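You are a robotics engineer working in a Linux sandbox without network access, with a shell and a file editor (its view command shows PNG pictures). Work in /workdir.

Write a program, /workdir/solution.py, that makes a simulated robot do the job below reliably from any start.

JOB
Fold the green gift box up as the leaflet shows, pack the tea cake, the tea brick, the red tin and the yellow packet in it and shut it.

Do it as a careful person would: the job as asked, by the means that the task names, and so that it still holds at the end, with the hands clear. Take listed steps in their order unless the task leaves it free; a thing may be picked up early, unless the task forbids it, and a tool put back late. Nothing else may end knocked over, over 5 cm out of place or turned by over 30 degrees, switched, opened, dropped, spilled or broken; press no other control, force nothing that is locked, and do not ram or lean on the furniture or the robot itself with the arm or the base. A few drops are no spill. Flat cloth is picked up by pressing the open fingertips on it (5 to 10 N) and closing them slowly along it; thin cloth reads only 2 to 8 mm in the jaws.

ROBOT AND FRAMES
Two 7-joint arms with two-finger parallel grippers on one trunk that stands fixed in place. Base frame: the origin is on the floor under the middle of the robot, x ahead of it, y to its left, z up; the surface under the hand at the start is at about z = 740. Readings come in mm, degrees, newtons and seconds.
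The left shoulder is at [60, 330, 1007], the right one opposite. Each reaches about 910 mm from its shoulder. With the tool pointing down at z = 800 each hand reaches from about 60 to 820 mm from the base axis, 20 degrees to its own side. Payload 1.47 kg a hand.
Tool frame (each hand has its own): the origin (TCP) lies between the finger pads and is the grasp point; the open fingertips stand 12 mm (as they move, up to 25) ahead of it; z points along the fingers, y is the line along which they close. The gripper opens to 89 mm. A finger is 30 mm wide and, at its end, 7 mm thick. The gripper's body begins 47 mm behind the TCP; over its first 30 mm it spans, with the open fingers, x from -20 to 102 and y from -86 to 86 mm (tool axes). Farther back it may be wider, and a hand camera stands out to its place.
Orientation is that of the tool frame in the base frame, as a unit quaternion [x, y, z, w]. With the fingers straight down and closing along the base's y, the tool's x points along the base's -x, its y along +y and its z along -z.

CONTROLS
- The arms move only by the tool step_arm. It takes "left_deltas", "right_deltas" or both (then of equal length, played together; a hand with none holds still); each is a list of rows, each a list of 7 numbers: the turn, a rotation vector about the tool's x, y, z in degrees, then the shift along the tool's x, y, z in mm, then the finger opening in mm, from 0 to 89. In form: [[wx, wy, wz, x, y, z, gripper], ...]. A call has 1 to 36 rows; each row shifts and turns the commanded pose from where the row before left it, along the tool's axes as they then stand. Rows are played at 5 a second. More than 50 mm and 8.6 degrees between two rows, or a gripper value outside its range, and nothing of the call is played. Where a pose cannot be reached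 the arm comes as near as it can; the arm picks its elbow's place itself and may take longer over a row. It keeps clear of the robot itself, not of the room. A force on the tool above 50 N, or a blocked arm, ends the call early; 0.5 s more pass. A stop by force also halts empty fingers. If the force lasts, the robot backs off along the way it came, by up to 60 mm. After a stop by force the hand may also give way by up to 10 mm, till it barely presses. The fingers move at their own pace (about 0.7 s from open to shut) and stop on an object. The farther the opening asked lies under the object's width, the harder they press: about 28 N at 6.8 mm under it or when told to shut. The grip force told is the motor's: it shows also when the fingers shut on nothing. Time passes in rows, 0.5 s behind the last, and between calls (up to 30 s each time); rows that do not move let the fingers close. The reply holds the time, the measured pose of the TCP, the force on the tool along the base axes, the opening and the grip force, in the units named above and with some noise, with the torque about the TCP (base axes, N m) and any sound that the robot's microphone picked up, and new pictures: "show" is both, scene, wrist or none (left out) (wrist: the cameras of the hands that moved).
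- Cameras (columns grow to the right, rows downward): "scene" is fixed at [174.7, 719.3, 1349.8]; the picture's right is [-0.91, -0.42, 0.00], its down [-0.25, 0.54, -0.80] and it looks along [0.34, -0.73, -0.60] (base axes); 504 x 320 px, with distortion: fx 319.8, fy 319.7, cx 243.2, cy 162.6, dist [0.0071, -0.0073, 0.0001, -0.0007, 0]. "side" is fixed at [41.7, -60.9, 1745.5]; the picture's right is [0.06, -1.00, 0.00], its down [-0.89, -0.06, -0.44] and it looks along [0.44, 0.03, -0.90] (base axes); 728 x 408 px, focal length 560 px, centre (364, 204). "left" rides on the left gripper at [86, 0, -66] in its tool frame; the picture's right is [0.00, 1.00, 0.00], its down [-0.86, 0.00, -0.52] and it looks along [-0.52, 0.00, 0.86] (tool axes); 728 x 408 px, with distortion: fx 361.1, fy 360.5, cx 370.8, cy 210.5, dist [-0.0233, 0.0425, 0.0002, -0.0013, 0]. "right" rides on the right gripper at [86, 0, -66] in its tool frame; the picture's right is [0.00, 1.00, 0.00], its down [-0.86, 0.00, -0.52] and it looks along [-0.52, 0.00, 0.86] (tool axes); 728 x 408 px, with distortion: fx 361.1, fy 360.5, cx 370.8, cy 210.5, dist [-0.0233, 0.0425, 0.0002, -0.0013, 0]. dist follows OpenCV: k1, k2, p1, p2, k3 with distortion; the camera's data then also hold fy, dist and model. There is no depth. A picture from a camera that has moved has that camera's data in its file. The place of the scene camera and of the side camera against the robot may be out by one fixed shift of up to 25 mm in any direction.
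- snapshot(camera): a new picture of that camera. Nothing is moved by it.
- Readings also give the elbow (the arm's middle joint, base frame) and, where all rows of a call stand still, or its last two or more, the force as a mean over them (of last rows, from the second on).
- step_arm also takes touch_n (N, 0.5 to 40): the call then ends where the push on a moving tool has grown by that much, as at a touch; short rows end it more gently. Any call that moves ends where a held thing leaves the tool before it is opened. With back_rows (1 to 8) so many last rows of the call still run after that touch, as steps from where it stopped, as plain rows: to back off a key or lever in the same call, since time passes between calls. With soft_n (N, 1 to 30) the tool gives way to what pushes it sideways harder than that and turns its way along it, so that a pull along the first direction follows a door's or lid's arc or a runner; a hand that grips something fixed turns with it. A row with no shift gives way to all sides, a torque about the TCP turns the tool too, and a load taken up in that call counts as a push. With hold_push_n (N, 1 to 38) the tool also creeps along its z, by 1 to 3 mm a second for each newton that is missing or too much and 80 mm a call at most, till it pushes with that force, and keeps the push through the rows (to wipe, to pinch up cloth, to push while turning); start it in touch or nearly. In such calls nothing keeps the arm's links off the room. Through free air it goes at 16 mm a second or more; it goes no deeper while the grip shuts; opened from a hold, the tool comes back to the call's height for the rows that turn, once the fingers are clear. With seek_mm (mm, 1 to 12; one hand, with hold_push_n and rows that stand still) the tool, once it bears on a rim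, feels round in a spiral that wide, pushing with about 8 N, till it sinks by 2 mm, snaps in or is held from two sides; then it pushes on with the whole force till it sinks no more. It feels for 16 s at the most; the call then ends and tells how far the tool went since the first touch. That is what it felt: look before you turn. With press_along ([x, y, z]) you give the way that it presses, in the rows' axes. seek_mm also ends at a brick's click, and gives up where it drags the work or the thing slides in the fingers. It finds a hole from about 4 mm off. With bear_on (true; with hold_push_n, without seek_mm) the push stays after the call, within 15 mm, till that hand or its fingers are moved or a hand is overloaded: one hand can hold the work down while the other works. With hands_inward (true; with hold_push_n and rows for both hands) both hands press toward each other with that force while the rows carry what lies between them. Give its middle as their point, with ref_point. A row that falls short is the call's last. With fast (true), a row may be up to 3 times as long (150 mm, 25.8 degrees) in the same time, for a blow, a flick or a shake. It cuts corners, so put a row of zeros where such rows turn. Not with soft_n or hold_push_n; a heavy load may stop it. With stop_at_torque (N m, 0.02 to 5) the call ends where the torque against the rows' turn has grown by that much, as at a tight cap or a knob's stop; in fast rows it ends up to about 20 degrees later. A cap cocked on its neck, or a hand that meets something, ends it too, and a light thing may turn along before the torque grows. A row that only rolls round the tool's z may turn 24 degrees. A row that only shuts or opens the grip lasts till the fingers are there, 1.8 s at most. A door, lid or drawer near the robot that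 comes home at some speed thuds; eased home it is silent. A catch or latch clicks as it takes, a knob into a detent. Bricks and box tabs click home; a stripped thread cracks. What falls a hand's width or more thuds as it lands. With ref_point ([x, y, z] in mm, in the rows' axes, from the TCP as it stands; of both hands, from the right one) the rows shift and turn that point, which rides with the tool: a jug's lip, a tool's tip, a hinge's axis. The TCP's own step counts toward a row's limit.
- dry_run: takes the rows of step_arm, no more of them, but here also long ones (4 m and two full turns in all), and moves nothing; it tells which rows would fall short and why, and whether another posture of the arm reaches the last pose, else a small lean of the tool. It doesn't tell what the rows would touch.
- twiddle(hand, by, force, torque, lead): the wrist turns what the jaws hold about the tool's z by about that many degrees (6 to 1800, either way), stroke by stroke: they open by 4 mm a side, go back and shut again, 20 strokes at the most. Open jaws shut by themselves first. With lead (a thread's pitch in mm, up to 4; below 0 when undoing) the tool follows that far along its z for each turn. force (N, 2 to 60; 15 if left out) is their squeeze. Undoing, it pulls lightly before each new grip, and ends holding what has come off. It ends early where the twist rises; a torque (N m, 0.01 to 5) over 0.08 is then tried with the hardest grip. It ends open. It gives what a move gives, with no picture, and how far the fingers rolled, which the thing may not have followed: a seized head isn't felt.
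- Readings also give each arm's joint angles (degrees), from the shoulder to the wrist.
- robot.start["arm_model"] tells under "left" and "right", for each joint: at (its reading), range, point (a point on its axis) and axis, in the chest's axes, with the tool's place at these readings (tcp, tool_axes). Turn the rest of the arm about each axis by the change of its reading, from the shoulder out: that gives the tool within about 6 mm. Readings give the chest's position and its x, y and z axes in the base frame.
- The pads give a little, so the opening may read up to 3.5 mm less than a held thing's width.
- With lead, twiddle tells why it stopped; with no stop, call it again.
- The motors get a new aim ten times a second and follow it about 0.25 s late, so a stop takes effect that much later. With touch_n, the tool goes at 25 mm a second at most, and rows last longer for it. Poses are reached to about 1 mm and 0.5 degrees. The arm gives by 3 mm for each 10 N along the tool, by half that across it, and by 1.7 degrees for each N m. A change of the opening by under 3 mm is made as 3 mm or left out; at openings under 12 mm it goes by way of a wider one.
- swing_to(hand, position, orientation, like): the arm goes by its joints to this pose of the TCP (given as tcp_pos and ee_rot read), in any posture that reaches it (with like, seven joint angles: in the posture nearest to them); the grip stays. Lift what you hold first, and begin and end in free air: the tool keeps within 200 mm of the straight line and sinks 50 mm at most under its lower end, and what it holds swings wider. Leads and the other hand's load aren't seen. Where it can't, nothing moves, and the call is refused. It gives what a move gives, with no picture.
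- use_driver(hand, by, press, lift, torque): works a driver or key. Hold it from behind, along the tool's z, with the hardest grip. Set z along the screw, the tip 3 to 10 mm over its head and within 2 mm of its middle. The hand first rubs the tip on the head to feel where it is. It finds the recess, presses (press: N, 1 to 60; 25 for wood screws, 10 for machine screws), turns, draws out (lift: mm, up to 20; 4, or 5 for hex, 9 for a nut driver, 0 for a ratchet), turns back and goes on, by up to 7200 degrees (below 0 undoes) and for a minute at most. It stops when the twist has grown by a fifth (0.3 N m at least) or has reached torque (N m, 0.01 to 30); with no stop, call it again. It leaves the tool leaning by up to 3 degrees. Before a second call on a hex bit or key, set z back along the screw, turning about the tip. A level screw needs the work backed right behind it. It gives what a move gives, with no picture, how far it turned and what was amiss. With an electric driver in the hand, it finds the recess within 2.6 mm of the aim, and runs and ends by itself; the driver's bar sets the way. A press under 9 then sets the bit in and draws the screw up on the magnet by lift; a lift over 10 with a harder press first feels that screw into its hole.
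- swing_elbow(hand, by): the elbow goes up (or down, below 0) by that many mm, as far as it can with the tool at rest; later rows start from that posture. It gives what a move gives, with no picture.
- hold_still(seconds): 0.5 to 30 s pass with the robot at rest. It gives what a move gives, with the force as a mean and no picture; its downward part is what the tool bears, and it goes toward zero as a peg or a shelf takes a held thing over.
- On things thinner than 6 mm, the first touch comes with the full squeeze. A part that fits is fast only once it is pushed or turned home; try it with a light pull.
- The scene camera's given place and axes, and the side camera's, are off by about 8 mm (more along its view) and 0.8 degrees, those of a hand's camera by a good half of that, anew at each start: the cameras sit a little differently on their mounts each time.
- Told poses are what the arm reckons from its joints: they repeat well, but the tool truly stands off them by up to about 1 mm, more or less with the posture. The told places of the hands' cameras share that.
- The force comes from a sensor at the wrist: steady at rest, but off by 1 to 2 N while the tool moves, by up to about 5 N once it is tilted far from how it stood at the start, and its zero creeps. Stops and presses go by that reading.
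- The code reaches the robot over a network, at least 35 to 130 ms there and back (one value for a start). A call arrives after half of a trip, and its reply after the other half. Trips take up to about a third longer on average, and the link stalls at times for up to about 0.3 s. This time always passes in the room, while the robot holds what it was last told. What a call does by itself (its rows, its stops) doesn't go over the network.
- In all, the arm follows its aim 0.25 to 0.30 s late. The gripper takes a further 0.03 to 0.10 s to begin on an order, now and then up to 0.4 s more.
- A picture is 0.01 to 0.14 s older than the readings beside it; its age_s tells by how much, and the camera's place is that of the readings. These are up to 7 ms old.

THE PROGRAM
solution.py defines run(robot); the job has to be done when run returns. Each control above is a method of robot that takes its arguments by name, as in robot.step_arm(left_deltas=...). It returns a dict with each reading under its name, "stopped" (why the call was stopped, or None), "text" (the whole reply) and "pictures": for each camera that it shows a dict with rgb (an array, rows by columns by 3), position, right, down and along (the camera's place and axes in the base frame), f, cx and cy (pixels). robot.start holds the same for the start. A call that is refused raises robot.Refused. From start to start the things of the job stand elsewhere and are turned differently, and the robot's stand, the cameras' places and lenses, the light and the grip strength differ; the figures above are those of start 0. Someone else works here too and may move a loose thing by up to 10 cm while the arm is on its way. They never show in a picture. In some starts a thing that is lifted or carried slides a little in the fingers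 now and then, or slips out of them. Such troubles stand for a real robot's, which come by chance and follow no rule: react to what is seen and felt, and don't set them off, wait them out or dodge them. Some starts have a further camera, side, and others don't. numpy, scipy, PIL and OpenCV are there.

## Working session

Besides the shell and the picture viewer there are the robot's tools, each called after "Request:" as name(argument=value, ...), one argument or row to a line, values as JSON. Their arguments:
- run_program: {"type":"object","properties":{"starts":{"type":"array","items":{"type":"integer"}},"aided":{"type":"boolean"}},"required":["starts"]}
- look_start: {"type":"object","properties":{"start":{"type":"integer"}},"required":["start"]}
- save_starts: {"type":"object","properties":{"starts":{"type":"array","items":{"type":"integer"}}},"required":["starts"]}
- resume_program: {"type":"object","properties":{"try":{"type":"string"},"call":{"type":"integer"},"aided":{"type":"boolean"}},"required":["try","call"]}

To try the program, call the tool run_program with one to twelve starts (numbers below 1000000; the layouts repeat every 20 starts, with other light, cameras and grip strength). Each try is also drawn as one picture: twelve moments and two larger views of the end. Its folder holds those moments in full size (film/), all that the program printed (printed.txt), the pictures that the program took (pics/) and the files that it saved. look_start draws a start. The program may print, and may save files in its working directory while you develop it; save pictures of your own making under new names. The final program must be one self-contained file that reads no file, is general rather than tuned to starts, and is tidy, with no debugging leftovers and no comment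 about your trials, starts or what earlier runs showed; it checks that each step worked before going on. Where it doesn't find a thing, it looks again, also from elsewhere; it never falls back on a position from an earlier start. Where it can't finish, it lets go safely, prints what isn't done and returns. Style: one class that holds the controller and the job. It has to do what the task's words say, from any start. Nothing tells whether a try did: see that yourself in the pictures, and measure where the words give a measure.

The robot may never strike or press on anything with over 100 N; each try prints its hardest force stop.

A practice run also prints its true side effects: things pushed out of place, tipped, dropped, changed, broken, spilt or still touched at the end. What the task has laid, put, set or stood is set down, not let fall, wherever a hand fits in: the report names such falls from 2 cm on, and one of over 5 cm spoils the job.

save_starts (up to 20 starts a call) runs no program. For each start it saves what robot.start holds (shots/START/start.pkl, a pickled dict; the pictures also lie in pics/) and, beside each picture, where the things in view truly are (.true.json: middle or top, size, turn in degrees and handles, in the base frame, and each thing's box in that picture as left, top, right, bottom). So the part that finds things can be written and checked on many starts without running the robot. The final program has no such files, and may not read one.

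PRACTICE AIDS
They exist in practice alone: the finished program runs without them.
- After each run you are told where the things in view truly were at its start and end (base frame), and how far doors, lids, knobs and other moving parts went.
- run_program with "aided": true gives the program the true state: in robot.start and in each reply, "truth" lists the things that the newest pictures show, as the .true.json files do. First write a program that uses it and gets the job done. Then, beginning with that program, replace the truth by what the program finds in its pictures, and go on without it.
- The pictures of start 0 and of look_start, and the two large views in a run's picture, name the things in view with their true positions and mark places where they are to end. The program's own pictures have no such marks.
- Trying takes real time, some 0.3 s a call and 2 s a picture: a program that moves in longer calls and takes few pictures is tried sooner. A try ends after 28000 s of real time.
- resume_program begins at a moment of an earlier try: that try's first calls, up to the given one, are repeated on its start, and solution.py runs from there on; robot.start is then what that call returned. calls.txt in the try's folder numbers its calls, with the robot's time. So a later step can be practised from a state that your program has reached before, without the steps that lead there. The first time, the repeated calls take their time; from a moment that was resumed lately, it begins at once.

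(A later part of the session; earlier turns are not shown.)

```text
== shut the lid t=1108 cpu=188
pair 28 ('left', 22, 24, 62, 0, 0, 0)
  hover mis 0.001 vs truth -0.2 -0.7 -0.2 vs last -0.2 -0.7 -0.2
  press l [  0.9 -81.9  48.4] F[ 1.4 -3.3 20.6] g38.1
  hover mis 0.008 vs truth 0.0 -0.6 -0.0 vs last 0.0 -0.6 -0.0
  spread r [-58.8  35.1  36.2] F[-0.1  0.3  0. ] g0.0
  look mis 0.003 vs truth 0.0 -0.8 0.2 vs last 0.0 -0.8 0.2 front=90 top=87 inner=93 back=18 tuck=81 rs=90 ls=90 rfe=90 lfe=90 rbe=92 lbe=90 rw=84 lw=85
pair 28 ('left', 22, 22, 67, 0, 0, 0)
  hover mis 0.002 vs truth -0.2 -0.8 -0.2 vs last -0.2 -0.8 -0.2
  press l [  0.3 -82.2  48.4] F[ 0.8 -2.  17.8] g36.7
  hover mis 0.019 vs truth -2.6 5.9 1.0 vs last -2.6 5.9 1.0
  shift 5.4
  push r [ -2.3 -10.3  96.2] F[-0.3  0.8  0.8] g36.4
  tuck r [ -2.2 -20.5  73.2] F[-0.9  1.   2.7] g36.4 l [ -0.  -82.5  49.1] F[ 1.3 -3.1 18.9] g37.2
  press r [ -2.5 -22.8  53.6] F[0.7 1.  3.1] g36.4
  free r [ -1.3 -23.7  91. ] F[ 0.5 -0.3 -0.2] g36.4
  look mis 0.005 vs truth -0.1 -0.7 -0.2 vs last -0.1 -0.7 -0.2 front=90 top=87 inner=93 back=90 lid=89 tuck=86 rs=90 ls=90 rfe=90 lfe=90 rbe=86 lbe=91 rw=99 lw=88
The box is folded, packed and shut.
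end t=1243 cpu=205 18:19:08

start 144: the program ran to its end; ended at 1411 s after 563 calls; force stops 0; side effects: none; picture: runs/079_start144/film.png
truly, at the start (base frame, mm): green gift box middle [625.0, -6.0, 741.0], turned -158.0 degrees; tea cake middle [578.0, 425.0, 750.0], turned 32.0 degrees; green gift box inside top [626.0, -7.0, 743.0], turned -158.0 degrees; tea brick middle [617.0, -397.0, 749.0], turned 91.0 degrees; red tin middle [583.0, 236.0, 750.0], turned -89.0 degrees; yellow packet middle [506.0, -266.0, 750.0], turned 138.0 degrees; green gift box right front ear middle [484.0, 54.0, 741.0], turned to -0.0 degrees (shut 90.0, open 0.0); green gift box inner wall middle [567.0, 142.0, 741.0], turned to 0.0 degrees (shut 90.0, open 0.0); green gift box wall top middle [577.0, 117.0, 741.0], turned to -0.0 degrees (shut 90.0, open 0.0); green gift box front wall middle [587.0, 92.0, 741.0], turned to -0.0 degrees (shut 90.0, open 0.0); green gift box right back ear middle [562.0, -143.0, 741.0], turned to 0.0 degrees (shut 90.0, open 0.0); green gift box right side middle [523.0, -46.0, 741.0], turned to 0.0 degrees (shut 90.0, open 0.0); green gift box right lid wing middle [609.0, -236.0, 741.0], turned to 0.0 degrees (shut 90.0, open 0.0); green gift box left front ear middle [688.0, 135.0, 741.0], turned to -0.0 degrees (shut 90.0, open 0.0); green gift box back wall middle [664.0, -104.0, 741.0], turned to -0.0 degrees (shut 90.0, open 0.0); green gift box left side middle [728.0, 35.0, 741.0], turned to 0.0 degrees (shut 90.0, open 0.0)
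truly, at the end (base frame, mm): green gift box middle [490.0, 84.0, 741.0], turned -168.0 degrees; tea cake middle [518.0, 122.0, 753.0], turned 43.0 degrees; green gift box inside top [490.0, 83.0, 743.0], turned -168.0 degrees; tea brick middle [445.0, 104.0, 752.0], turned -78.0 degrees; red tin middle [533.0, 55.0, 753.0], turned -123.0 degrees; yellow packet middle [460.0, 38.0, 753.0], turned 12.0 degrees; green gift box wall top middle [474.0, 161.0, 789.0], turned to 88.3 degrees (shut 90.0, open 0.0); green gift box front wall middle [473.0, 165.0, 765.0], turned to 89.4 degrees (shut 90.0, open 0.0); green gift box inner wall middle [475.0, 158.0, 766.0], turned to 90.8 degrees (shut 90.0, open 0.0); green gift box left front ear middle [530.0, 173.0, 765.0], turned to 89.6 degrees (shut 90.0, open 0.0); green gift box lid flap middle [475.0, 154.0, 763.0], turned to 88.8 degrees (shut 90.0, open 0.0); green gift box lid middle [490.0, 80.0, 785.0], turned to 91.6 degrees (shut 90.0, open 0.0); green gift box left lid wing middle [571.0, 99.0, 767.0], turned to 87.8 degrees (shut 90.0, open 0.0); green gift box left side middle [574.0, 102.0, 765.0], turned to 89.8 degrees (shut 90.0, open 0.0); green gift box right lid wing middle [409.0, 66.0, 767.0], turned to 87.8 degrees (shut 90.0, open 0.0); green gift box right side middle [405.0, 67.0, 765.0], turned to 89.9 degrees (shut 90.0, open 0.0)
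truly, parts that move: green gift box right front ear turns from 90 (shut) to 0 (open) degrees: -0 at the start, -56.6 to 151.8 on the way, 89.6 at the end; green gift box inner wall turns from 90 (shut) to 0 (open) degrees: 0 at the start, -0.1 to 105.3 on the way, 90.8 at the end; green gift box wall top turns from 90 (shut) to 0 (open) degrees: -0 at the start, -0 to 97.9 on the way, 88.3 at the end; green gift box front wall turns from 90 (shut) to 0 (open) degrees: -0 at the start, -0.2 to 90.6 on the way, 89.4 at the end; green gift box right back ear turns from 90 (shut) to 0 (open) degrees: 0 at the start, -56.6 to 172 on the way, 101.2 at the end; green gift box right side turns from 90 (shut) to 0 (open) degrees: 0 at the start, 0 to 154 on the way, 89.9 at the end; green gift box right lid wing turns from 90 (shut) to 0 (open) degrees: 0 at the start, 0 to 144 on the way, 87.8 at the end; green gift box left front ear turns from 90 (shut) to 0 (open) degrees: -0 at the start, -53 to 152.2 on the way, 89.6 at the end
2.0
  look mis 0.003 vs truth -0.0 -0.1 0.0 vs last -0.0 -0.1 0.0 front=90 top=87 inner=93 tuck=83 rs=90 ls=90 rfe=90 lfe=90 rbe=102 lbe=97 rw=84 lw=87
== pack the red tin t=1133 cpu=176
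  grip l [-163.6 -181.1    2.8] F[ 0.  -0.4  0. ] g52.4
  down l [-36.6  37.4   4.1] F[ 0.2 -0.   0.9] g52.4
  look mis 0.004 vs truth 0.2 0.1 -0.1 vs last 0.2 0.1 -0.1 front=90 top=87 inner=93 tuck=83 rs=90 ls=90 rfe=90 lfe=90 rbe=101 lbe=98 rw=85 lw=86
== pack the yellow packet t=1168 cpu=181
  grip r [ 99.6 425.7   3.7] F[ 0.1 -0.1 -0.2] g50.1
  down r [37.4 37.9  4.7] F[ 0.1 -0.   0.4] g50.1
  look mis 0.003 vs truth -0.1 0.2 0.0 vs last -0.1 0.2 0.0 front=90 top=87 inner=93 tuck=83 rs=90 ls=90 rfe=90 lfe=90 rbe=101 lbe=98 rw=85 lw=86
== lift the lid t=1217 cpu=187
pair 28 ('left', 22, 23, 77, 0, 0, 0)
  hover mis 0.005 vs truth -0.4 -1.6 0.1 vs last -0.4 -1.6 0.1
  press l [  2.1 -83.2  47.9] F[ 0.9 -3.4 19.8] g37.6
  hover mis 0.004 vs truth 0.6 -1.9 -0.2 vs last 0.6 -1.9 -0.2
  pinch r [ 82.9 213.8  19.4] F[-0.  -0.2  1.6] g3.2 l [  2.4 -82.8  47.8] F[ 0.9 -2.8 19.4] g37.6
  lift r [ 83.3 134.7 123.7] F[ 2.   3.5 -0.9] g3.2 l [  2.4 -81.8  47.4] F[ 0.2 -1.4 18. ] g37.6
  look mis 0.003 vs truth 0.5 -2.9 -0.1 vs last 0.5 -2.9 -0.1 front=90 top=87 inner=93 back=23 lid=-2 tuck=83 rs=90 ls=90 rfe=90 lfe=90 rbe=102 lbe=98 rw=84 lw=87
== shut the lid t=1271 cpu=195
pair 27 ('left', 22, 23, 62, 0, 0, 0)
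  hover mis 0.003 vs truth -0.8 -1.0 -0.0 vs last -0.8 -1.0 -0.0
  press l [  2.  -82.9  48.2] F[ 0.5 -2.6 18.5] g37.6
  hover mis 0.004 vs truth -0.3 -1.7 0.6 vs last -0.3 -1.7 0.6
  spread r [-57.8  35.4  36.2] F[0.  0.1 0.1] g0.0
  look mis 0.003 vs truth 0.7 -0.7 0.1 vs last 0.7 -0.7 0.1 front=90 top=87 inner=93 back=23 lid=-2 tuck=83 rs=90 ls=90 rfe=90 lfe=90 rbe=102 lbe=99 rw=84 lw=87
pair 28 ('left', 22, 23, 67, 0, 0, 0)
  hover mis 0.005 vs truth -0.6 -1.3 -0.1 vs last -0.6 -1.3 -0.1
  press l [  2.3 -83.2  47.9] F[ 0.7 -3.1 19.4] g37.6
  hover mis 0.006 vs truth -1.9 -1.5 0.3 vs last -1.9 -1.5 0.3
  push r [ 0.2 -9.8 95.6] F[-0.2  1.3  0.8] g35.6
  tuck r [  0.4 -19.2  73.3] F[0.6 2.3 2.9] g35.6 l [  2.1 -83.4  48.9] F[ 0.3 -4.9 20.7] g38.0
  press r [  0.1 -22.2  53.9] F[1.4 1.5 5.9] g35.6
  free r [  0.5 -22.2  91. ] F[0.1 0.2 0.2] g35.6
  look mis 0.006 vs truth -0.0 -0.5 -0.1 vs last -0.0 -0.5 -0.1 front=90 top=87 inner=93 back=89 lid=94 tuck=88 rs=90 ls=90 rfe=90 lfe=90 rbe=102 lbe=98 rw=88 lw=88
The box is folded, packed and shut.
end t=1411 cpu=210 18:22:59

start 147: the program ran to its end; ended at 799 s after 296 calls; force stops 0; side effects: none; picture: runs/079_start147/film.png
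truly, at the start (base frame, mm): green gift box middle [527.0, 160.0, 741.0], turned 169.0 degrees; tea cake middle [485.0, 462.0, 750.0], turned -17.0 degrees; green gift box inside top [526.0, 158.0, 743.0], turned 169.0 degrees; tea brick middle [686.0, -163.0, 749.0], turned 86.0 degrees; red tin middle [595.0, 412.0, 750.0], turned 107.0 degrees; yellow packet middle [327.0, -131.0, 750.0], turned 113.0 degrees; green gift box lid middle [487.0, -41.0, 741.0], turned to 0.0 degrees (shut 90.0, open 0.0); green gift box lid flap middle [468.0, -135.0, 741.0], turned to 0.0 degrees (shut 90.0, open 0.0); green gift box left lid wing middle [584.0, -64.0, 741.0], turned to 0.0 degrees (shut 90.0, open 0.0); green gift box right lid wing middle [388.0, -25.0, 741.0], turned to 0.0 degrees (shut 90.0, open 0.0); green gift box right front ear middle [440.0, 287.0, 741.0], turned to -0.0 degrees (shut 90.0, open 0.0); green gift box back wall middle [506.0, 57.0, 741.0], turned to -0.0 degrees (shut 90.0, open 0.0); green gift box left back ear middle [614.0, 36.0, 741.0], turned to 0.0 degrees (shut 90.0, open 0.0); green gift box right back ear middle [398.0, 79.0, 741.0], turned to 0.0 degrees (shut 90.0, open 0.0); green gift box right side middle [419.0, 182.0, 741.0], turned to 0.0 degrees (shut 90.0, open 0.0); green gift box wall top middle [552.0, 290.0, 741.0], turned to -0.0 degrees (shut 90.0, open 0.0)
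truly, at the end (base frame, mm): green gift box middle [535.0, 157.0, 741.0], turned 172.0 degrees; tea cake middle [485.0, 462.0, 750.0], turned -17.0 degrees; green gift box inside top [535.0, 155.0, 743.0], turned 172.0 degrees; tea brick middle [686.0, -163.0, 749.0], turned 86.0 degrees; red tin middle [595.0, 412.0, 750.0], turned 107.0 degrees; yellow packet middle [327.0, -131.0, 750.0], turned 113.0 degrees; green gift box right front ear middle [452.0, 275.0, 765.0], turned to -24.6 degrees (shut 90.0, open 0.0); green gift box inner wall middle [558.0, 314.0, 742.0], turned to -0.0 degrees (shut 90.0, open 0.0); green gift box wall top middle [554.0, 287.0, 742.0], turned to -0.1 degrees (shut 90.0, open 0.0); green gift box front wall middle [550.0, 261.0, 742.0], turned to 0.2 degrees (shut 90.0, open 0.0); green gift box right side middle [449.0, 169.0, 765.0], turned to 89.5 degrees (shut 90.0, open 0.0); green gift box left front ear middle [641.0, 250.0, 765.0], turned to -5.2 degrees (shut 90.0, open 0.0); green gift box lid flap middle [491.0, -141.0, 742.0], turned to 0.0 degrees (shut 90.0, open 0.0); green gift box left side middle [623.0, 144.0, 765.0], turned to 84.6 degrees (shut 90.0, open 0.0); green gift box right back ear middle [423.0, 70.0, 765.0], turned to -24.7 degrees (shut 90.0, open 0.0); green gift box back wall middle [520.0, 53.0, 742.0], turned to 0.0 degrees (shut 90.0, open 0.0)
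truly, parts that move: green gift box lid turns from 90 (shut) to 0 (open) degrees: 0 at the start, -0.4 to 0 on the way, -0 at the end; green gift box lid flap turns from 90 (shut) to 0 (open) degrees: 0 at the start, 0 to 0 on the way, 0 at the end; green gift box left lid wing turns from 90 (shut) to 0 (open) degrees: 0 at the start, 0 to 0 on the way, 0 at the end; green gift box right lid wing turns from 90 (shut) to 0 (open) degrees: 0 at the start, 0 to 0 on the way, 0 at the end; green gift box right front ear turns from 90 (shut) to 0 (open) degrees: -0 at the start, -48.8 to -0 on the way, -24.6 at the end; green gift box back wall turns from 90 (shut) to 0 (open) degrees: -0 at the start, -0 to 0.4 on the way, 0 at the end; green gift box left back ear turns from 90 (shut) to 0 (open) degrees: 0 at the start, -16.6 to 0.6 on the way, -5.2 at the end; green gift box right back ear turns from 90 (shut) to 0 (open) degrees: 0 at the start, -48.8 to 0.1 on the way, -24.7 at the end
0.4 vs last -0.1 2.2 -0.4
  press r [ 3.8 43.9  8.2] F[ 6.7 -3.9 35.8] g84.8
  hover mis 0.008 vs truth -1.3 -1.3 0.3 vs last -1.3 -1.3 0.3
  foot 5.9 0.4 l [-76.7 -23.8   6.7] F[-5.9 -0.6 -0.7] g24.8
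  foot 8.7 -0.6 l [-75.4 -24.2   6.9] F[-8.7 -0.1 -1.2] g25.6
  second l [-50.1 -23.9  28.2] F[-9.5  0.6 17.8] g17.6
  look mis 0.003 vs truth 0.7 -0.7 0.4 vs last 0.7 -0.7 0.4 rs=89 ls=85 rfe=-25 lfe=-5 rbe=-24 lbe=-5
== raise the left side t=504 cpu=102
pair 9 ('right', 18, 18, 27, 3, 0, 2)
  hover mis 0.007 vs truth 0.1 5.1 -0.1 vs last 0.1 5.1 -0.1
  shift 5.2
  press r [ 4.2 44.7  3.9] F[ 7.1 -1.1 36. ] g85.3
  hover mis 0.007 vs truth -1.9 -1.0 0.2 vs last -1.9 -1.0 0.2
  foot 3.3 -0.1 l [-76.2 -23.9   5.8] F[-3.3 -0.3 -0.7] g25.2
  foot 7.0 -1.3 l [-74.8 -23.9   6.2] F[-7.  -0.4 -1.4] g26.0
  foot 9.4 -2.4 l [-73.3 -24.5   6.4] F[-9.4 -0.9 -2.4] g26.9
  second l [-50.3 -23.9  28.5] F[-12.6  -0.7  15.7] g18.9
  look mis 0.003 vs truth 0.2 -0.0 0.5 vs last 0.2 -0.0 0.5 rs=88 ls=85 rfe=-25 lfe=-5 rbe=-24 lbe=-5
== raise the left side t=607 cpu=116
pair 8 ('right', 14, 14, 46, 3, 1, 0)
  hover mis 0.008 vs truth -0.4 1.4 -0.6 vs last -0.4 1.4 -0.6
  press r [ 3.9 44.4  7.9] F[ 6.3 -2.4 36.3] g85.3
  hover mis 0.008 vs truth -1.8 -3.5 0.4 vs last -1.8 -3.5 0.4
  foot 4.7 -0.1 l [-76.4 -24.    7.3] F[-4.7 -0.3  0.5] g24.8
  foot 7.6 -1.3 l [-74.9 -23.9   7.7] F[-7.6 -0.4 -1. ] g25.2
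  foot 10.3 -3.0 l [-73.  -24.4   7.7] F[-10.3  -1.1  -1.8] g26.0
  second l [-48.1 -23.6  29.4] F[-10.4   0.1  19. ] g17.6
  look mis 0.003 vs truth -0.3 -1.0 0.6 vs last -0.3 -1.0 0.6 rs=89 ls=85 rfe=-25 lfe=-5 rbe=-24 lbe=-6
== raise the left side t=697 cpu=130
pair 8 ('right', 14, 14, 46, 3, 1, 0)
  hover mis 0.006 vs truth -0.3 1.8 -0.5 vs last -0.3 1.8 -0.5
  press r [ 4.  44.2  8.1] F[ 7.6  0.1 37.3] g84.0
  hover mis 0.008 vs truth -1.4 -2.6 0.4 vs last -1.4 -2.6 0.4
  foot 5.7 0.3 l [-76.5 -23.6   6.4] F[-5.7 -0.9 -1.3] g24.8
  foot 9.5 -0.9 l [-74.9 -23.7   6.6] F[-9.5 -0.8 -1.8] g26.0
  second l [-49.5 -23.3  28.7] F[-9.8  0.1 18. ] g18.1
  look mis 0.004 vs truth 0.9 -0.9 0.3 vs last 0.9 -0.9 0.3 rs=88 ls=85 rfe=-25 lfe=-5 rbe=-24 lbe=-5
Giving up: could not raise the left side. Not done: raise the left side; turn the back ears in; turn the front ears in; lock the front wall; raise the right wing; raise the left wing; raise the tuck; pack the tea cake; pack the tea brick; pack the red tin; pack the yellow packet; lift the lid; shut the lid.
end t=799 cpu=146 18:06:15

start 148: the program ran to its end; ended at 1251 s after 514 calls; force stops 0; side effects: none; picture: runs/079_start148/film.png
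truly, at the start (base frame, mm): green gift box middle [556.0, -13.0, 741.0], turned -157.0 degrees; tea cake middle [576.0, 281.0, 750.0], turned -103.0 degrees; green gift box inside top [557.0, -15.0, 743.0], turned -157.0 degrees; tea brick middle [406.0, -433.0, 749.0], turned 12.0 degrees; red tin middle [492.0, 454.0, 750.0], turned -151.0 degrees; yellow packet middle [382.0, -152.0, 750.0], turned 114.0 degrees; green gift box right back ear middle [496.0, -153.0, 741.0], turned to 0.0 degrees (shut 90.0, open 0.0); green gift box right side middle [455.0, -57.0, 741.0], turned to 0.0 degrees (shut 90.0, open 0.0); green gift box inner wall middle [494.0, 133.0, 741.0], turned to 0.0 degrees (shut 90.0, open 0.0); green gift box right lid wing middle [546.0, -244.0, 741.0], turned to 0.0 degrees (shut 90.0, open 0.0); green gift box back wall middle [598.0, -110.0, 741.0], turned to -0.0 degrees (shut 90.0, open 0.0); green gift box wall top middle [504.0, 108.0, 741.0], turned to -0.0 degrees (shut 90.0, open 0.0); green gift box right front ear middle [413.0, 42.0, 741.0], turned to -0.0 degrees (shut 90.0, open 0.0); green gift box front wall middle [515.0, 83.0, 741.0], turned to -0.0 degrees (shut 90.0, open 0.0); green gift box lid middle [637.0, -202.0, 741.0], turned to 0.0 degrees (shut 90.0, open 0.0); green gift box left front ear middle [615.0, 129.0, 741.0], turned to -0.0 degrees (shut 90.0, open 0.0)
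truly, at the end (base frame, mm): green gift box middle [487.0, 28.0, 741.0], turned -164.0 degrees; tea cake middle [513.0, 69.0, 753.0], turned -87.0 degrees; green gift box inside top [487.0, 26.0, 743.0], turned -164.0 degrees; tea brick middle [444.0, 45.0, 752.0], turned -74.0 degrees; red tin middle [533.0, 2.0, 753.0], turned -134.0 degrees; yellow packet middle [462.0, -18.0, 753.0], turned 106.0 degrees; green gift box wall top middle [465.0, 103.0, 789.0], turned to 88.2 degrees (shut 90.0, open 0.0); green gift box left front ear middle [520.0, 119.0, 765.0], turned to 89.6 degrees (shut 90.0, open 0.0); green gift box front wall middle [464.0, 106.0, 765.0], turned to 89.4 degrees (shut 90.0, open 0.0); green gift box inner wall middle [466.0, 99.0, 766.0], turned to 90.9 degrees (shut 90.0, open 0.0); green gift box lid flap middle [467.0, 96.0, 763.0], turned to 88.4 degrees (shut 90.0, open 0.0); green gift box right front ear middle [409.0, 87.0, 765.0], turned to 89.6 degrees (shut 90.0, open 0.0); green gift box right back ear middle [450.0, -64.0, 765.0], turned to 91.3 degrees (shut 90.0, open 0.0); green gift box back wall middle [509.0, -51.0, 765.0], turned to 90.6 degrees (shut 90.0, open 0.0); green gift box lid middle [488.0, 23.0, 785.0], turned to 91.9 degrees (shut 90.0, open 0.0); green gift box left side middle [570.0, 52.0, 765.0], turned to 89.5 degrees (shut 90.0, open 0.0)
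truly, parts that move: green gift box right back ear turns from 90 (shut) to 0 (open) degrees: 0 at the start, -54.5 to 156.6 on the way, 91.3 at the end; green gift box right side turns from 90 (shut) to 0 (open) degrees: 0 at the start, 0 to 153.4 on the way, 89.5 at the end; green gift box inner wall turns from 90 (shut) to 0 (open) degrees: 0 at the start, -0.1 to 107.7 on the way, 90.9 at the end; green gift box right lid wing turns from 90 (shut) to 0 (open) degrees: 0 at the start, 0 to 144.9 on the way, 87.7 at the end; green gift box back wall turns from 90 (shut) to 0 (open) degrees: -0 at the start, -0.3 to 90.6 on the way, 90.6 at the end; green gift box wall top turns from 90 (shut) to 0 (open) degrees: -0 at the start, -0 to 97.9 on the way, 88.2 at the end; green gift box right front ear turns from 90 (shut) to 0 (open) degrees: -0 at the start, -54.6 to 151.3 on the way, 89.6 at the end; green gift box front wall turns from 90 (shut) to 0 (open) degrees: -0 at the start, -0.1 to 90.6 on the way, 89.4 at the end
 -0.3 -0.1] g41.9
  look mis 0.002 vs truth 0.2 0.2 -0.0 vs last 0.2 0.2 -0.0 front=90 top=87 inner=93 tuck=85 rs=90 ls=90 rfe=90 lfe=90 rbe=92 lbe=92 rw=85 lw=85
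== pack the red tin t=984 cpu=155
  grip l [-124.6 -407.     4. ] F[ 0.1 -0.  -0.3] g52.0
  down l [-36.5  36.9   4.9] F[-0.2 -0.  -0.1] g52.0
  look mis 0.003 vs truth -0.3 0.1 0.0 vs last -0.3 0.1 0.0 front=90 top=87 inner=93 tuck=85 rs=90 ls=90 rfe=90 lfe=90 rbe=92 lbe=93 rw=85 lw=85
== pack the yellow packet t=1018 cpu=161
  grip r [197.2 290.    3.3] F[-0.2 -0.  -0.5] g49.1
  down r [36.5 38.1  4.1] F[-0.1 -0.1  0.4] g49.1
  look mis 0.003 vs truth 0.2 -0.2 -0.0 vs last 0.2 -0.2 -0.0 front=90 top=87 inner=93 tuck=85 rs=90 ls=90 rfe=90 lfe=90 rbe=92 lbe=93 rw=84 lw=85
== lift the lid t=1060 cpu=167
pair 28 ('left', 22, 23, 91, 0, 0, 0)
  hover mis 0.002 vs truth -0.3 -0.8 -0.0 vs last -0.3 -0.8 -0.0
  press l [  2.2 -83.9  46.6] F[ 2.8 -2.6 18.4] g37.6
  hover mis 0.007 vs truth -1.5 -0.5 0.1 vs last -1.5 -0.5 0.1
  pinch r [ 83.  213.6  19.6] F[ 0.1 -0.   2.6] g2.9 l [  2.2 -83.8  46.6] F[ 2.2 -2.5 17.8] g36.7
  lift r [ 83.8 134.8 124.2] F[1.8 3.3 1. ] g2.9 l [  2.  -83.4  46.5] F[ 1.4 -1.2 16.9] g36.7
  look mis 0.002 vs truth 1.4 -1.0 -0.2 vs last 1.4 -1.0 -0.2 front=90 top=87 inner=93 back=21 tuck=83 rs=90 ls=90 rfe=90 lfe=90 rbe=92 lbe=93 rw=85 lw=85
== shut the lid t=1114 cpu=175
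pair 27 ('left', 22, 23, 62, 0, 0, 0)
  hover mis 0.002 vs truth 0.1 -1.1 0.1 vs last 0.1 -1.1 0.1
  press l [  1.7 -83.5  47.3] F[-0.7 -1.3 18.1] g37.3
  hover mis 0.003 vs truth -0.7 -0.2 0.5 vs last -0.7 -0.2 0.5
  spread r [-58.4  34.7  36.2] F[ 0.2 -0.1 -0.3] g0.0
  look mis 0.003 vs truth 1.5 -0.5 0.7 vs last 1.5 -0.5 0.7 front=90 top=87 inner=93 back=20 lid=1 tuck=83 rs=90 ls=90 rfe=90 lfe=90 rbe=91 lbe=93 rw=85 lw=84
pair 28 ('left', 22, 23, 67, 0, 0, 0)
  hover mis 0.003 vs truth -0.1 -1.1 -0.0 vs last -0.1 -1.1 -0.0
  press l [  1.7 -84.5  47. ] F[ 0.9 -2.1 18.9] g36.7
  hover mis 0.004 vs truth -2.7 -0.6 0.1 vs last -2.7 -0.6 0.1
  push r [ 1.6 -8.9 95.4] F[0.  1.5 1.1] g35.6
  tuck r [  1.7 -18.5  71.9] F[-0.3  1.4  1.6] g35.6 l [  1.6 -84.9  48.2] F[ 2.6 -5.  20.8] g36.7
  press r [  0.6 -20.9  53.4] F[1.9 2.1 5. ] g35.6
  free r [  0.8 -21.   90.1] F[-0.   0.3 -0.1] g35.6
  look mis 0.006 vs truth -0.0 -0.4 -0.2 vs last -0.0 -0.4 -0.2 front=90 top=87 inner=93 back=89 lid=96 tuck=88 rs=90 ls=90 rfe=90 lfe=90 rbe=91 lbe=93 rw=88 lw=88
The box is folded, packed and shut.
end t=1251 cpu=190 18:18:10

start 151: the program ran to its end; ended at 1272 s after 505 calls; force stops 0; side effects: none; picture: runs/079_start151/film.png
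truly, at the start (base frame, mm): green gift box middle [640.0, 15.0, 741.0], turned -173.0 degrees; tea cake middle [526.0, 300.0, 750.0], turned 72.0 degrees; green gift box inside top [640.0, 13.0, 743.0], turned -173.0 degrees; tea brick middle [518.0, -480.0, 749.0], turned 9.0 degrees; red tin middle [731.0, 247.0, 750.0], turned 117.0 degrees; yellow packet middle [468.0, -387.0, 750.0], turned 143.0 degrees; green gift box inner wall middle [621.0, 173.0, 741.0], turned to 0.0 degrees (shut 90.0, open 0.0); green gift box right front ear middle [518.0, 108.0, 741.0], turned to -0.0 degrees (shut 90.0, open 0.0); green gift box wall top middle [624.0, 146.0, 741.0], turned to -0.0 degrees (shut 90.0, open 0.0); green gift box front wall middle [627.0, 120.0, 741.0], turned to -0.0 degrees (shut 90.0, open 0.0); green gift box right side middle [531.0, 2.0, 741.0], turned to 0.0 degrees (shut 90.0, open 0.0); green gift box left front ear middle [736.0, 135.0, 741.0], turned to -0.0 degrees (shut 90.0, open 0.0); green gift box right lid wing middle [566.0, -204.0, 741.0], turned to 0.0 degrees (shut 90.0, open 0.0); green gift box right back ear middle [544.0, -102.0, 741.0], turned to 0.0 degrees (shut 90.0, open 0.0); green gift box left side middle [749.0, 28.0, 741.0], turned to 0.0 degrees (shut 90.0, open 0.0); green gift box lid middle [665.0, -189.0, 741.0], turned to 0.0 degrees (shut 90.0, open 0.0)
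truly, at the end (base frame, mm): green gift box middle [536.0, 65.0, 741.0], turned -174.0 degrees; tea cake middle [568.0, 101.0, 753.0], turned 77.0 degrees; green gift box inside top [536.0, 63.0, 743.0], turned -174.0 degrees; tea brick middle [496.0, 92.0, 752.0], turned 97.0 degrees; red tin middle [575.0, 33.0, 753.0], turned 78.0 degrees; yellow packet middle [506.0, 22.0, 753.0], turned 7.0 degrees; green gift box wall top middle [528.0, 143.0, 788.0], turned to 90.6 degrees (shut 90.0, open 0.0); green gift box right front ear middle [471.0, 137.0, 765.0], turned to 89.6 degrees (shut 90.0, open 0.0); green gift box front wall middle [528.0, 146.0, 765.0], turned to 89.4 degrees (shut 90.0, open 0.0); green gift box inner wall middle [528.0, 139.0, 765.0], turned to 88.5 degrees (shut 90.0, open 0.0); green gift box lid flap middle [529.0, 136.0, 763.0], turned to 88.4 degrees (shut 90.0, open 0.0); green gift box left front ear middle [585.0, 149.0, 765.0], turned to 89.6 degrees (shut 90.0, open 0.0); green gift box lid middle [537.0, 60.0, 785.0], turned to 91.9 degrees (shut 90.0, open 0.0); green gift box right side middle [450.0, 56.0, 765.0], turned to 89.5 degrees (shut 90.0, open 0.0); green gift box right lid wing middle [454.0, 54.0, 767.0], turned to 87.7 degrees (shut 90.0, open 0.0); green gift box left lid wing middle [619.0, 71.0, 767.0], turned to 87.7 degrees (shut 90.0, open 0.0)
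truly, parts that move: green gift box inner wall turns from 90 (shut) to 0 (open) degrees: 0 at the start, 0 to 108.3 on the way, 88.5 at the end; green gift box right front ear turns from 90 (shut) to 0 (open) degrees: -0 at the start, -40 to 152.9 on the way, 89.6 at the end; green gift box wall top turns from 90 (shut) to 0 (open) degrees: -0 at the start, -0.1 to 97.9 on the way, 90.6 at the end; green gift box front wall turns from 90 (shut) to 0 (open) degrees: -0 at the start, -0.3 to 90.6 on the way, 89.4 at the end; green gift box right side turns from 90 (shut) to 0 (open) degrees: 0 at the start, 0 to 149.5 on the way, 89.5 at the end; green gift box left front ear turns from 90 (shut) to 0 (open) degrees: -0 at the start, -58.7 to 152.3 on the way, 89.6 at the end; green gift box right lid wing turns from 90 (shut) to 0 (open) degrees: 0 at the start, 0 to 143.3 on the way, 87.7 at the end; green gift box right back ear turns from 90 (shut) to 0 (open) degrees: 0 at the start, -39.9 to 155.5 on the way, 90.9 at the end
 0. ] g42.1
  look mis 0.005 vs truth -0.1 -0.2 -0.1 vs last -0.1 -0.2 -0.1 front=90 top=87 inner=93 tuck=82 rs=90 ls=90 rfe=90 lfe=90 rbe=92 lbe=91 rw=84 lw=89
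== pack the red tin t=989 cpu=159
  grip l [-213.7 -161.2    3.3] F[0.  0.3 0. ] g52.6
  down l [-35.5  36.8   4.4] F[ 0.5 -0.1  0.5] g52.6
  look mis 0.005 vs truth 0.0 0.1 0.0 vs last 0.0 0.1 0.0 front=90 top=87 inner=93 tuck=82 rs=90 ls=90 rfe=90 lfe=90 rbe=92 lbe=92 rw=83 lw=89
== pack the yellow packet t=1027 cpu=165
  grip r [107.1 448.5   3.4] F[-0.2  0.   0.2] g49.7
  down r [35.5 38.   4.7] F[0.7 0.4 3.7] g49.7
  look mis 0.005 vs truth 0.0 -0.1 0.0 vs last 0.0 -0.1 0.0 front=90 top=87 inner=93 tuck=82 rs=90 ls=90 rfe=90 lfe=90 rbe=92 lbe=91 rw=84 lw=89
== lift the lid t=1076 cpu=171
pair 28 ('left', 22, 22, 77, 0, 0, 0)
  hover mis 0.002 vs truth -0.8 -0.9 -0.3 vs last -0.8 -0.9 -0.3
  press l [  2.2 -82.9  47.7] F[-0.8 -1.8 18.7] g37.4
  hover mis 0.008 vs truth 0.6 0.9 -0.4 vs last 0.6 0.9 -0.4
  pinch r [ 83.3 213.3  19.6] F[ 0.9 -1.   0.1] g2.9 l [  2.6 -82.7  47.5] F[-0.1 -1.7 18.6] g37.4
  lift r [ 83.  134.7 123.9] F[2.  3.5 0.1] g2.9 l [  2.6 -82.5  47.3] F[-0.3 -1.4 18.4] g37.1
  look mis 0.005 vs truth 0.4 -1.4 0.1 vs last 0.4 -1.4 0.1 front=90 top=87 inner=93 back=19 lid=2 tuck=82 rs=90 ls=90 rfe=90 lfe=90 rbe=93 lbe=91 rw=84 lw=87
== shut the lid t=1130 cpu=179
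pair 28 ('left', 22, 23, 62, 0, 0, 0)
  hover mis 0.002 vs truth -0.9 -0.3 -0.2 vs last -0.9 -0.3 -0.2
  press l [  1.4 -82.2  48. ] F[-0.2 -3.2 18.3] g37.1
  hover mis 0.007 vs truth -2.4 0.4 0.3 vs last -2.4 0.4 0.3
  spread r [-57.7  34.8  35.9] F[-0.1 -0.1 -0.5] g0.0
  look mis 0.005 vs truth 1.9 -1.3 0.7 vs last 1.9 -1.3 0.7 front=90 top=87 inner=93 back=17 lid=4 tuck=81 rs=90 ls=90 rfe=90 lfe=90 rbe=93 lbe=92 rw=83 lw=86
pair 28 ('left', 22, 22, 67, 0, 0, 0)
  hover mis 0.003 vs truth -0.6 -0.9 -0.2 vs last -0.6 -0.9 -0.2
  press l [  2.1 -82.8  47.9] F[ 0.5 -2.3 20.2] g37.1
  hover mis 0.032 vs truth -7.3 3.2 1.5 vs last -7.3 3.2 1.5
  shift 4.2
  push r [ 1.1 -9.6 95.8] F[-0.6  1.4  0.9] g36.4
  tuck r [  1.1 -18.9  71.7] F[0.6 2.4 2.1] g36.4 l [  1.9 -83.   48.5] F[ 1.7 -4.6 22.3] g37.1
  press r [  0.4 -21.7  53.1] F[0.5 1.3 3.7] g36.4
  free r [  0.8 -22.9  90.9] F[ 0.1  0.3 -0.4] g36.4
  look mis 0.007 vs truth 0.1 -0.7 -0.2 vs last 0.1 -0.7 -0.2 front=90 top=87 inner=93 back=90 lid=96 tuck=88 rs=90 ls=90 rfe=90 lfe=90 rbe=89 lbe=94 rw=88 lw=88
The box is folded, packed and shut.
end t=1272 cpu=195 18:18:36

start 153: the program ran to its end; ended at 1151 s after 469 calls; force stops 0; side effects: none; picture: runs/079_start153/film.png
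truly, at the start (base frame, mm): green gift box middle [368.0, 62.0, 741.0], turned 179.0 degrees; tea cake middle [443.0, 412.0, 750.0], turned 136.0 degrees; green gift box inside top [368.0, 61.0, 743.0], turned 179.0 degrees; tea brick middle [440.0, -320.0, 749.0], turned -169.0 degrees; red tin middle [331.0, 422.0, 750.0], turned -157.0 degrees; yellow packet middle [286.0, -346.0, 750.0], turned 86.0 degrees; green gift box left lid wing middle [463.0, -148.0, 741.0], turned to 0.0 degrees (shut 90.0, open 0.0); green gift box lid middle [363.0, -143.0, 741.0], turned to 0.0 degrees (shut 90.0, open 0.0); green gift box inner wall middle [372.0, 221.0, 741.0], turned to 0.0 degrees (shut 90.0, open 0.0); green gift box wall top middle [371.0, 194.0, 741.0], turned to -0.0 degrees (shut 90.0, open 0.0); green gift box left back ear middle [475.0, -45.0, 741.0], turned to 0.0 degrees (shut 90.0, open 0.0); green gift box front wall middle [371.0, 168.0, 741.0], turned to -0.0 degrees (shut 90.0, open 0.0); green gift box back wall middle [365.0, -43.0, 741.0], turned to -0.0 degrees (shut 90.0, open 0.0); green gift box lid flap middle [361.0, -238.0, 741.0], turned to 0.0 degrees (shut 90.0, open 0.0); green gift box left front ear middle [481.0, 167.0, 741.0], turned to -0.0 degrees (shut 90.0, open 0.0); green gift box right front ear middle [261.0, 172.0, 741.0], turned to -0.0 degrees (shut 90.0, open 0.0)
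truly, at the end (base frame, mm): green gift box middle [372.0, 61.0, 741.0], turned 180.0 degrees; green gift box inside top [372.0, 59.0, 743.0], turned 180.0 degrees; tea brick middle [334.0, 93.0, 752.0], turned -90.0 degrees; red tin middle [409.0, 24.0, 753.0], turned -112.0 degrees; yellow packet middle [336.0, 24.0, 753.0], turned -1.0 degrees; green gift box wall top middle [373.0, 140.0, 789.0], turned to 89.9 degrees (shut 90.0, open 0.0); green gift box left front ear middle [430.0, 139.0, 765.0], turned to 89.6 degrees (shut 90.0, open 0.0); green gift box front wall middle [373.0, 143.0, 765.0], turned to 89.4 degrees (shut 90.0, open 0.0); green gift box inner wall middle [373.0, 136.0, 765.0], turned to 89.2 degrees (shut 90.0, open 0.0); green gift box lid flap middle [373.0, 133.0, 763.0], turned to 88.4 degrees (shut 90.0, open 0.0); green gift box right front ear middle [315.0, 140.0, 765.0], turned to 89.6 degrees (shut 90.0, open 0.0); green gift box lid middle [372.0, 57.0, 785.0], turned to 91.9 degrees (shut 90.0, open 0.0); green gift box left side middle [459.0, 61.0, 765.0], turned to 89.5 degrees (shut 90.0, open 0.0); green gift box left lid wing middle [455.0, 58.0, 767.0], turned to 87.7 degrees (shut 90.0, open 0.0); gift box leaflet middle [669.0, 105.0, 873.0], turned -95.0 degrees; green gift box right lid wing middle [290.0, 60.0, 767.0], turned to 87.7 degrees (shut 90.0, open 0.0)
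truly, parts that move: green gift box left lid wing turns from 90 (shut) to 0 (open) degrees: 0 at the start, 0 to 147.8 on the way, 87.7 at the end; green gift box lid turns from 90 (shut) to 0 (open) degrees: 0 at the start, -0.8 to 91.9 on the way, 91.9 at the end; green gift box inner wall turns from 90 (shut) to 0 (open) degrees: 0 at the start, 0 to 106.8 on the way, 89.2 at the end; green gift box wall top turns from 90 (shut) to 0 (open) degrees: -0 at the start, -0 to 97.9 on the way, 89.9 at the end; green gift box left back ear turns from 90 (shut) to 0 (open) degrees: 0 at the start, -35.7 to 156.2 on the way, 91.7 at the end; green gift box front wall turns from 90 (shut) to 0 (open) degrees: -0 at the start, -0.1 to 90.6 on the way, 89.4 at the end; green gift box back wall turns from 90 (shut) to 0 (open) degrees: -0 at the start, -0.9 to 90.6 on the way, 90.6 at the end; green gift box lid flap turns from 90 (shut) to 0 (open) degrees: 0 at the start, 0 to 140.5 on the way, 88.4 at the end
0.1 -0.4 -0.1 vs last 0.1 -0.4 -0.1 front=90 top=87 inner=93 tuck=80 rs=90 ls=90 rfe=90 lfe=90 rbe=95 lbe=91 rw=86 lw=90
== pack the red tin t=884 cpu=150
  grip l [  47.5 -356.3    2.4] F[-0.1 -0.3 -0.4] g52.3
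  down l [-35.6  37.5   3.4] F[-0.2  0.1 -0.5] g52.3
  look mis 0.005 vs truth 0.0 0.7 0.1 vs last 0.0 0.7 0.1 front=90 top=87 inner=93 tuck=79 rs=90 ls=90 rfe=90 lfe=90 rbe=94 lbe=91 rw=86 lw=90
== pack the yellow packet t=919 cpu=157
plan right 8 False 0
  grip r [ 74.8 414.6   2.9] F[ 0.5  0.2 -0.4] g49.9
  down r [36.  38.4  4.5] F[0.5 0.  0.4] g49.9
  look mis 0.005 vs truth -0.2 -0.3 0.0 vs last -0.2 -0.3 0.0 front=90 top=87 inner=93 tuck=79 rs=90 ls=90 rfe=90 lfe=90 rbe=95 lbe=92 rw=84 lw=90
== lift the lid t=962 cpu=165
pair 28 ('left', 22, 23, 106, 0, 0, 1)
  hover mis 0.001 vs truth -0.2 -2.2 -0.1 vs last -0.2 -2.2 -0.1
  press l [  2.3 -83.3  47.2] F[ 0.5 -2.5 18.2] g37.4
  hover mis 0.019 vs truth 0.5 -2.2 -0.6 vs last 0.5 -2.2 -0.6
  pinch r [-83.2 213.3  20.2] F[ 0.7 -1.2  0.2] g2.7 l [  2.2 -83.   47.2] F[ 0.  -1.5 17.2] g37.4
  lift r [-83.3 134.7 125.7] F[ 1.5  3.5 -0.9] g3.1 l [  2.1 -83.7  46.8] F[-0.5 -2.  16.7] g37.4
  look mis 0.004 vs truth 1.4 -2.4 0.4 vs last 1.4 -2.4 0.4 front=90 top=87 inner=93 back=17 lid=3 tuck=81 rs=90 ls=90 rfe=90 lfe=90 rbe=97 lbe=93 rw=84 lw=88
== shut the lid t=1015 cpu=173
pair 28 ('left', 22, 24, 62, 0, 0, 0)
  hover mis 0.001 vs truth -0.8 -0.9 -0.2 vs last -0.8 -0.9 -0.2
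  press l [  1.9 -83.6  47.1] F[ 1.1 -2.  20.4] g37.4
  hover mis 0.007 vs truth 0.1 -1.4 -0.3 vs last 0.1 -1.4 -0.3
  spread r [-58.8  35.3  36.3] F[-0.3 -0.  -0.2] g0.0
  look mis 0.004 vs truth 1.0 -0.7 0.7 vs last 1.0 -0.7 0.7 front=90 top=87 inner=93 back=17 lid=3 tuck=81 rs=90 ls=90 rfe=90 lfe=90 rbe=96 lbe=93 rw=84 lw=88
pair 27 ('left', 22, 21, 67, 0, 0, 0)
  hover mis 0.002 vs truth -1.0 -0.8 -0.2 vs last -1.0 -0.8 -0.2
  press l [  2.  -83.6  47.4] F[ 0.4 -2.3 17.8] g37.1
  hover mis 0.018 vs truth -1.5 5.0 -0.1 vs last -1.5 5.0 -0.1
  shift 5.3
  push r [ 0.2 -9.8 94.7] F[-0.7  1.2  1.3] g36.3
  tuck r [  0.1 -19.5  71.7] F[-0.8  1.4  2.7] g35.9 l [  2.  -83.8  48.4] F[ 1.5 -4.9 19.6] g37.4
  press r [  0.1 -21.9  52.5] F[1.2 2.3 6.7] g36.3
  free r [  0.8 -22.   89. ] F[ 0.1  0.6 -0.1] g35.9
  look mis 0.007 vs truth -0.4 -1.2 -0.3 vs last -0.4 -1.2 -0.3 front=90 top=87 inner=93 back=91 lid=117 tuck=88 rs=90 ls=90 rfe=90 lfe=90 rbe=95 lbe=96 rw=88 lw=88
The box is folded, packed and shut.
end t=1151 cpu=190 18:17:40

start 154: the program ran to its end; ended at 1235 s after 536 calls; force stops 0; side effects: none; picture: runs/079_start154/film.png
truly, at the start (base frame, mm): green gift box middle [482.0, 17.0, 741.0], turned 142.0 degrees; tea cake middle [356.0, 396.0, 750.0], turned -111.0 degrees; green gift box inside top [481.0, 16.0, 743.0], turned 142.0 degrees; tea brick middle [452.0, -323.0, 749.0], turned -79.0 degrees; red tin middle [562.0, 306.0, 750.0], turned 97.0 degrees; yellow packet middle [649.0, -262.0, 750.0], turned 157.0 degrees; green gift box right front ear middle [461.0, 170.0, 741.0], turned to -0.0 degrees (shut 90.0, open 0.0); green gift box left lid wing middle [433.0, -209.0, 741.0], turned to 0.0 degrees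 (shut 90.0, open 0.0); green gift box right side middle [395.0, 85.0, 741.0], turned to 0.0 degrees (shut 90.0, open 0.0); green gift box lid middle [356.0, -145.0, 741.0], turned to 0.0 degrees (shut 90.0, open 0.0); green gift box left back ear middle [504.0, -133.0, 741.0], turned to 0.0 degrees (shut 90.0, open 0.0); green gift box front wall middle [547.0, 100.0, 741.0], turned to -0.0 degrees (shut 90.0, open 0.0); green gift box wall top middle [563.0, 122.0, 741.0], turned to -0.0 degrees (shut 90.0, open 0.0); green gift box back wall middle [417.0, -66.0, 741.0], turned to -0.0 degrees (shut 90.0, open 0.0); green gift box lid flap middle [297.0, -220.0, 741.0], turned to 0.0 degrees (shut 90.0, open 0.0); green gift box inner wall middle [580.0, 142.0, 741.0], turned to 0.0 degrees (shut 90.0, open 0.0)
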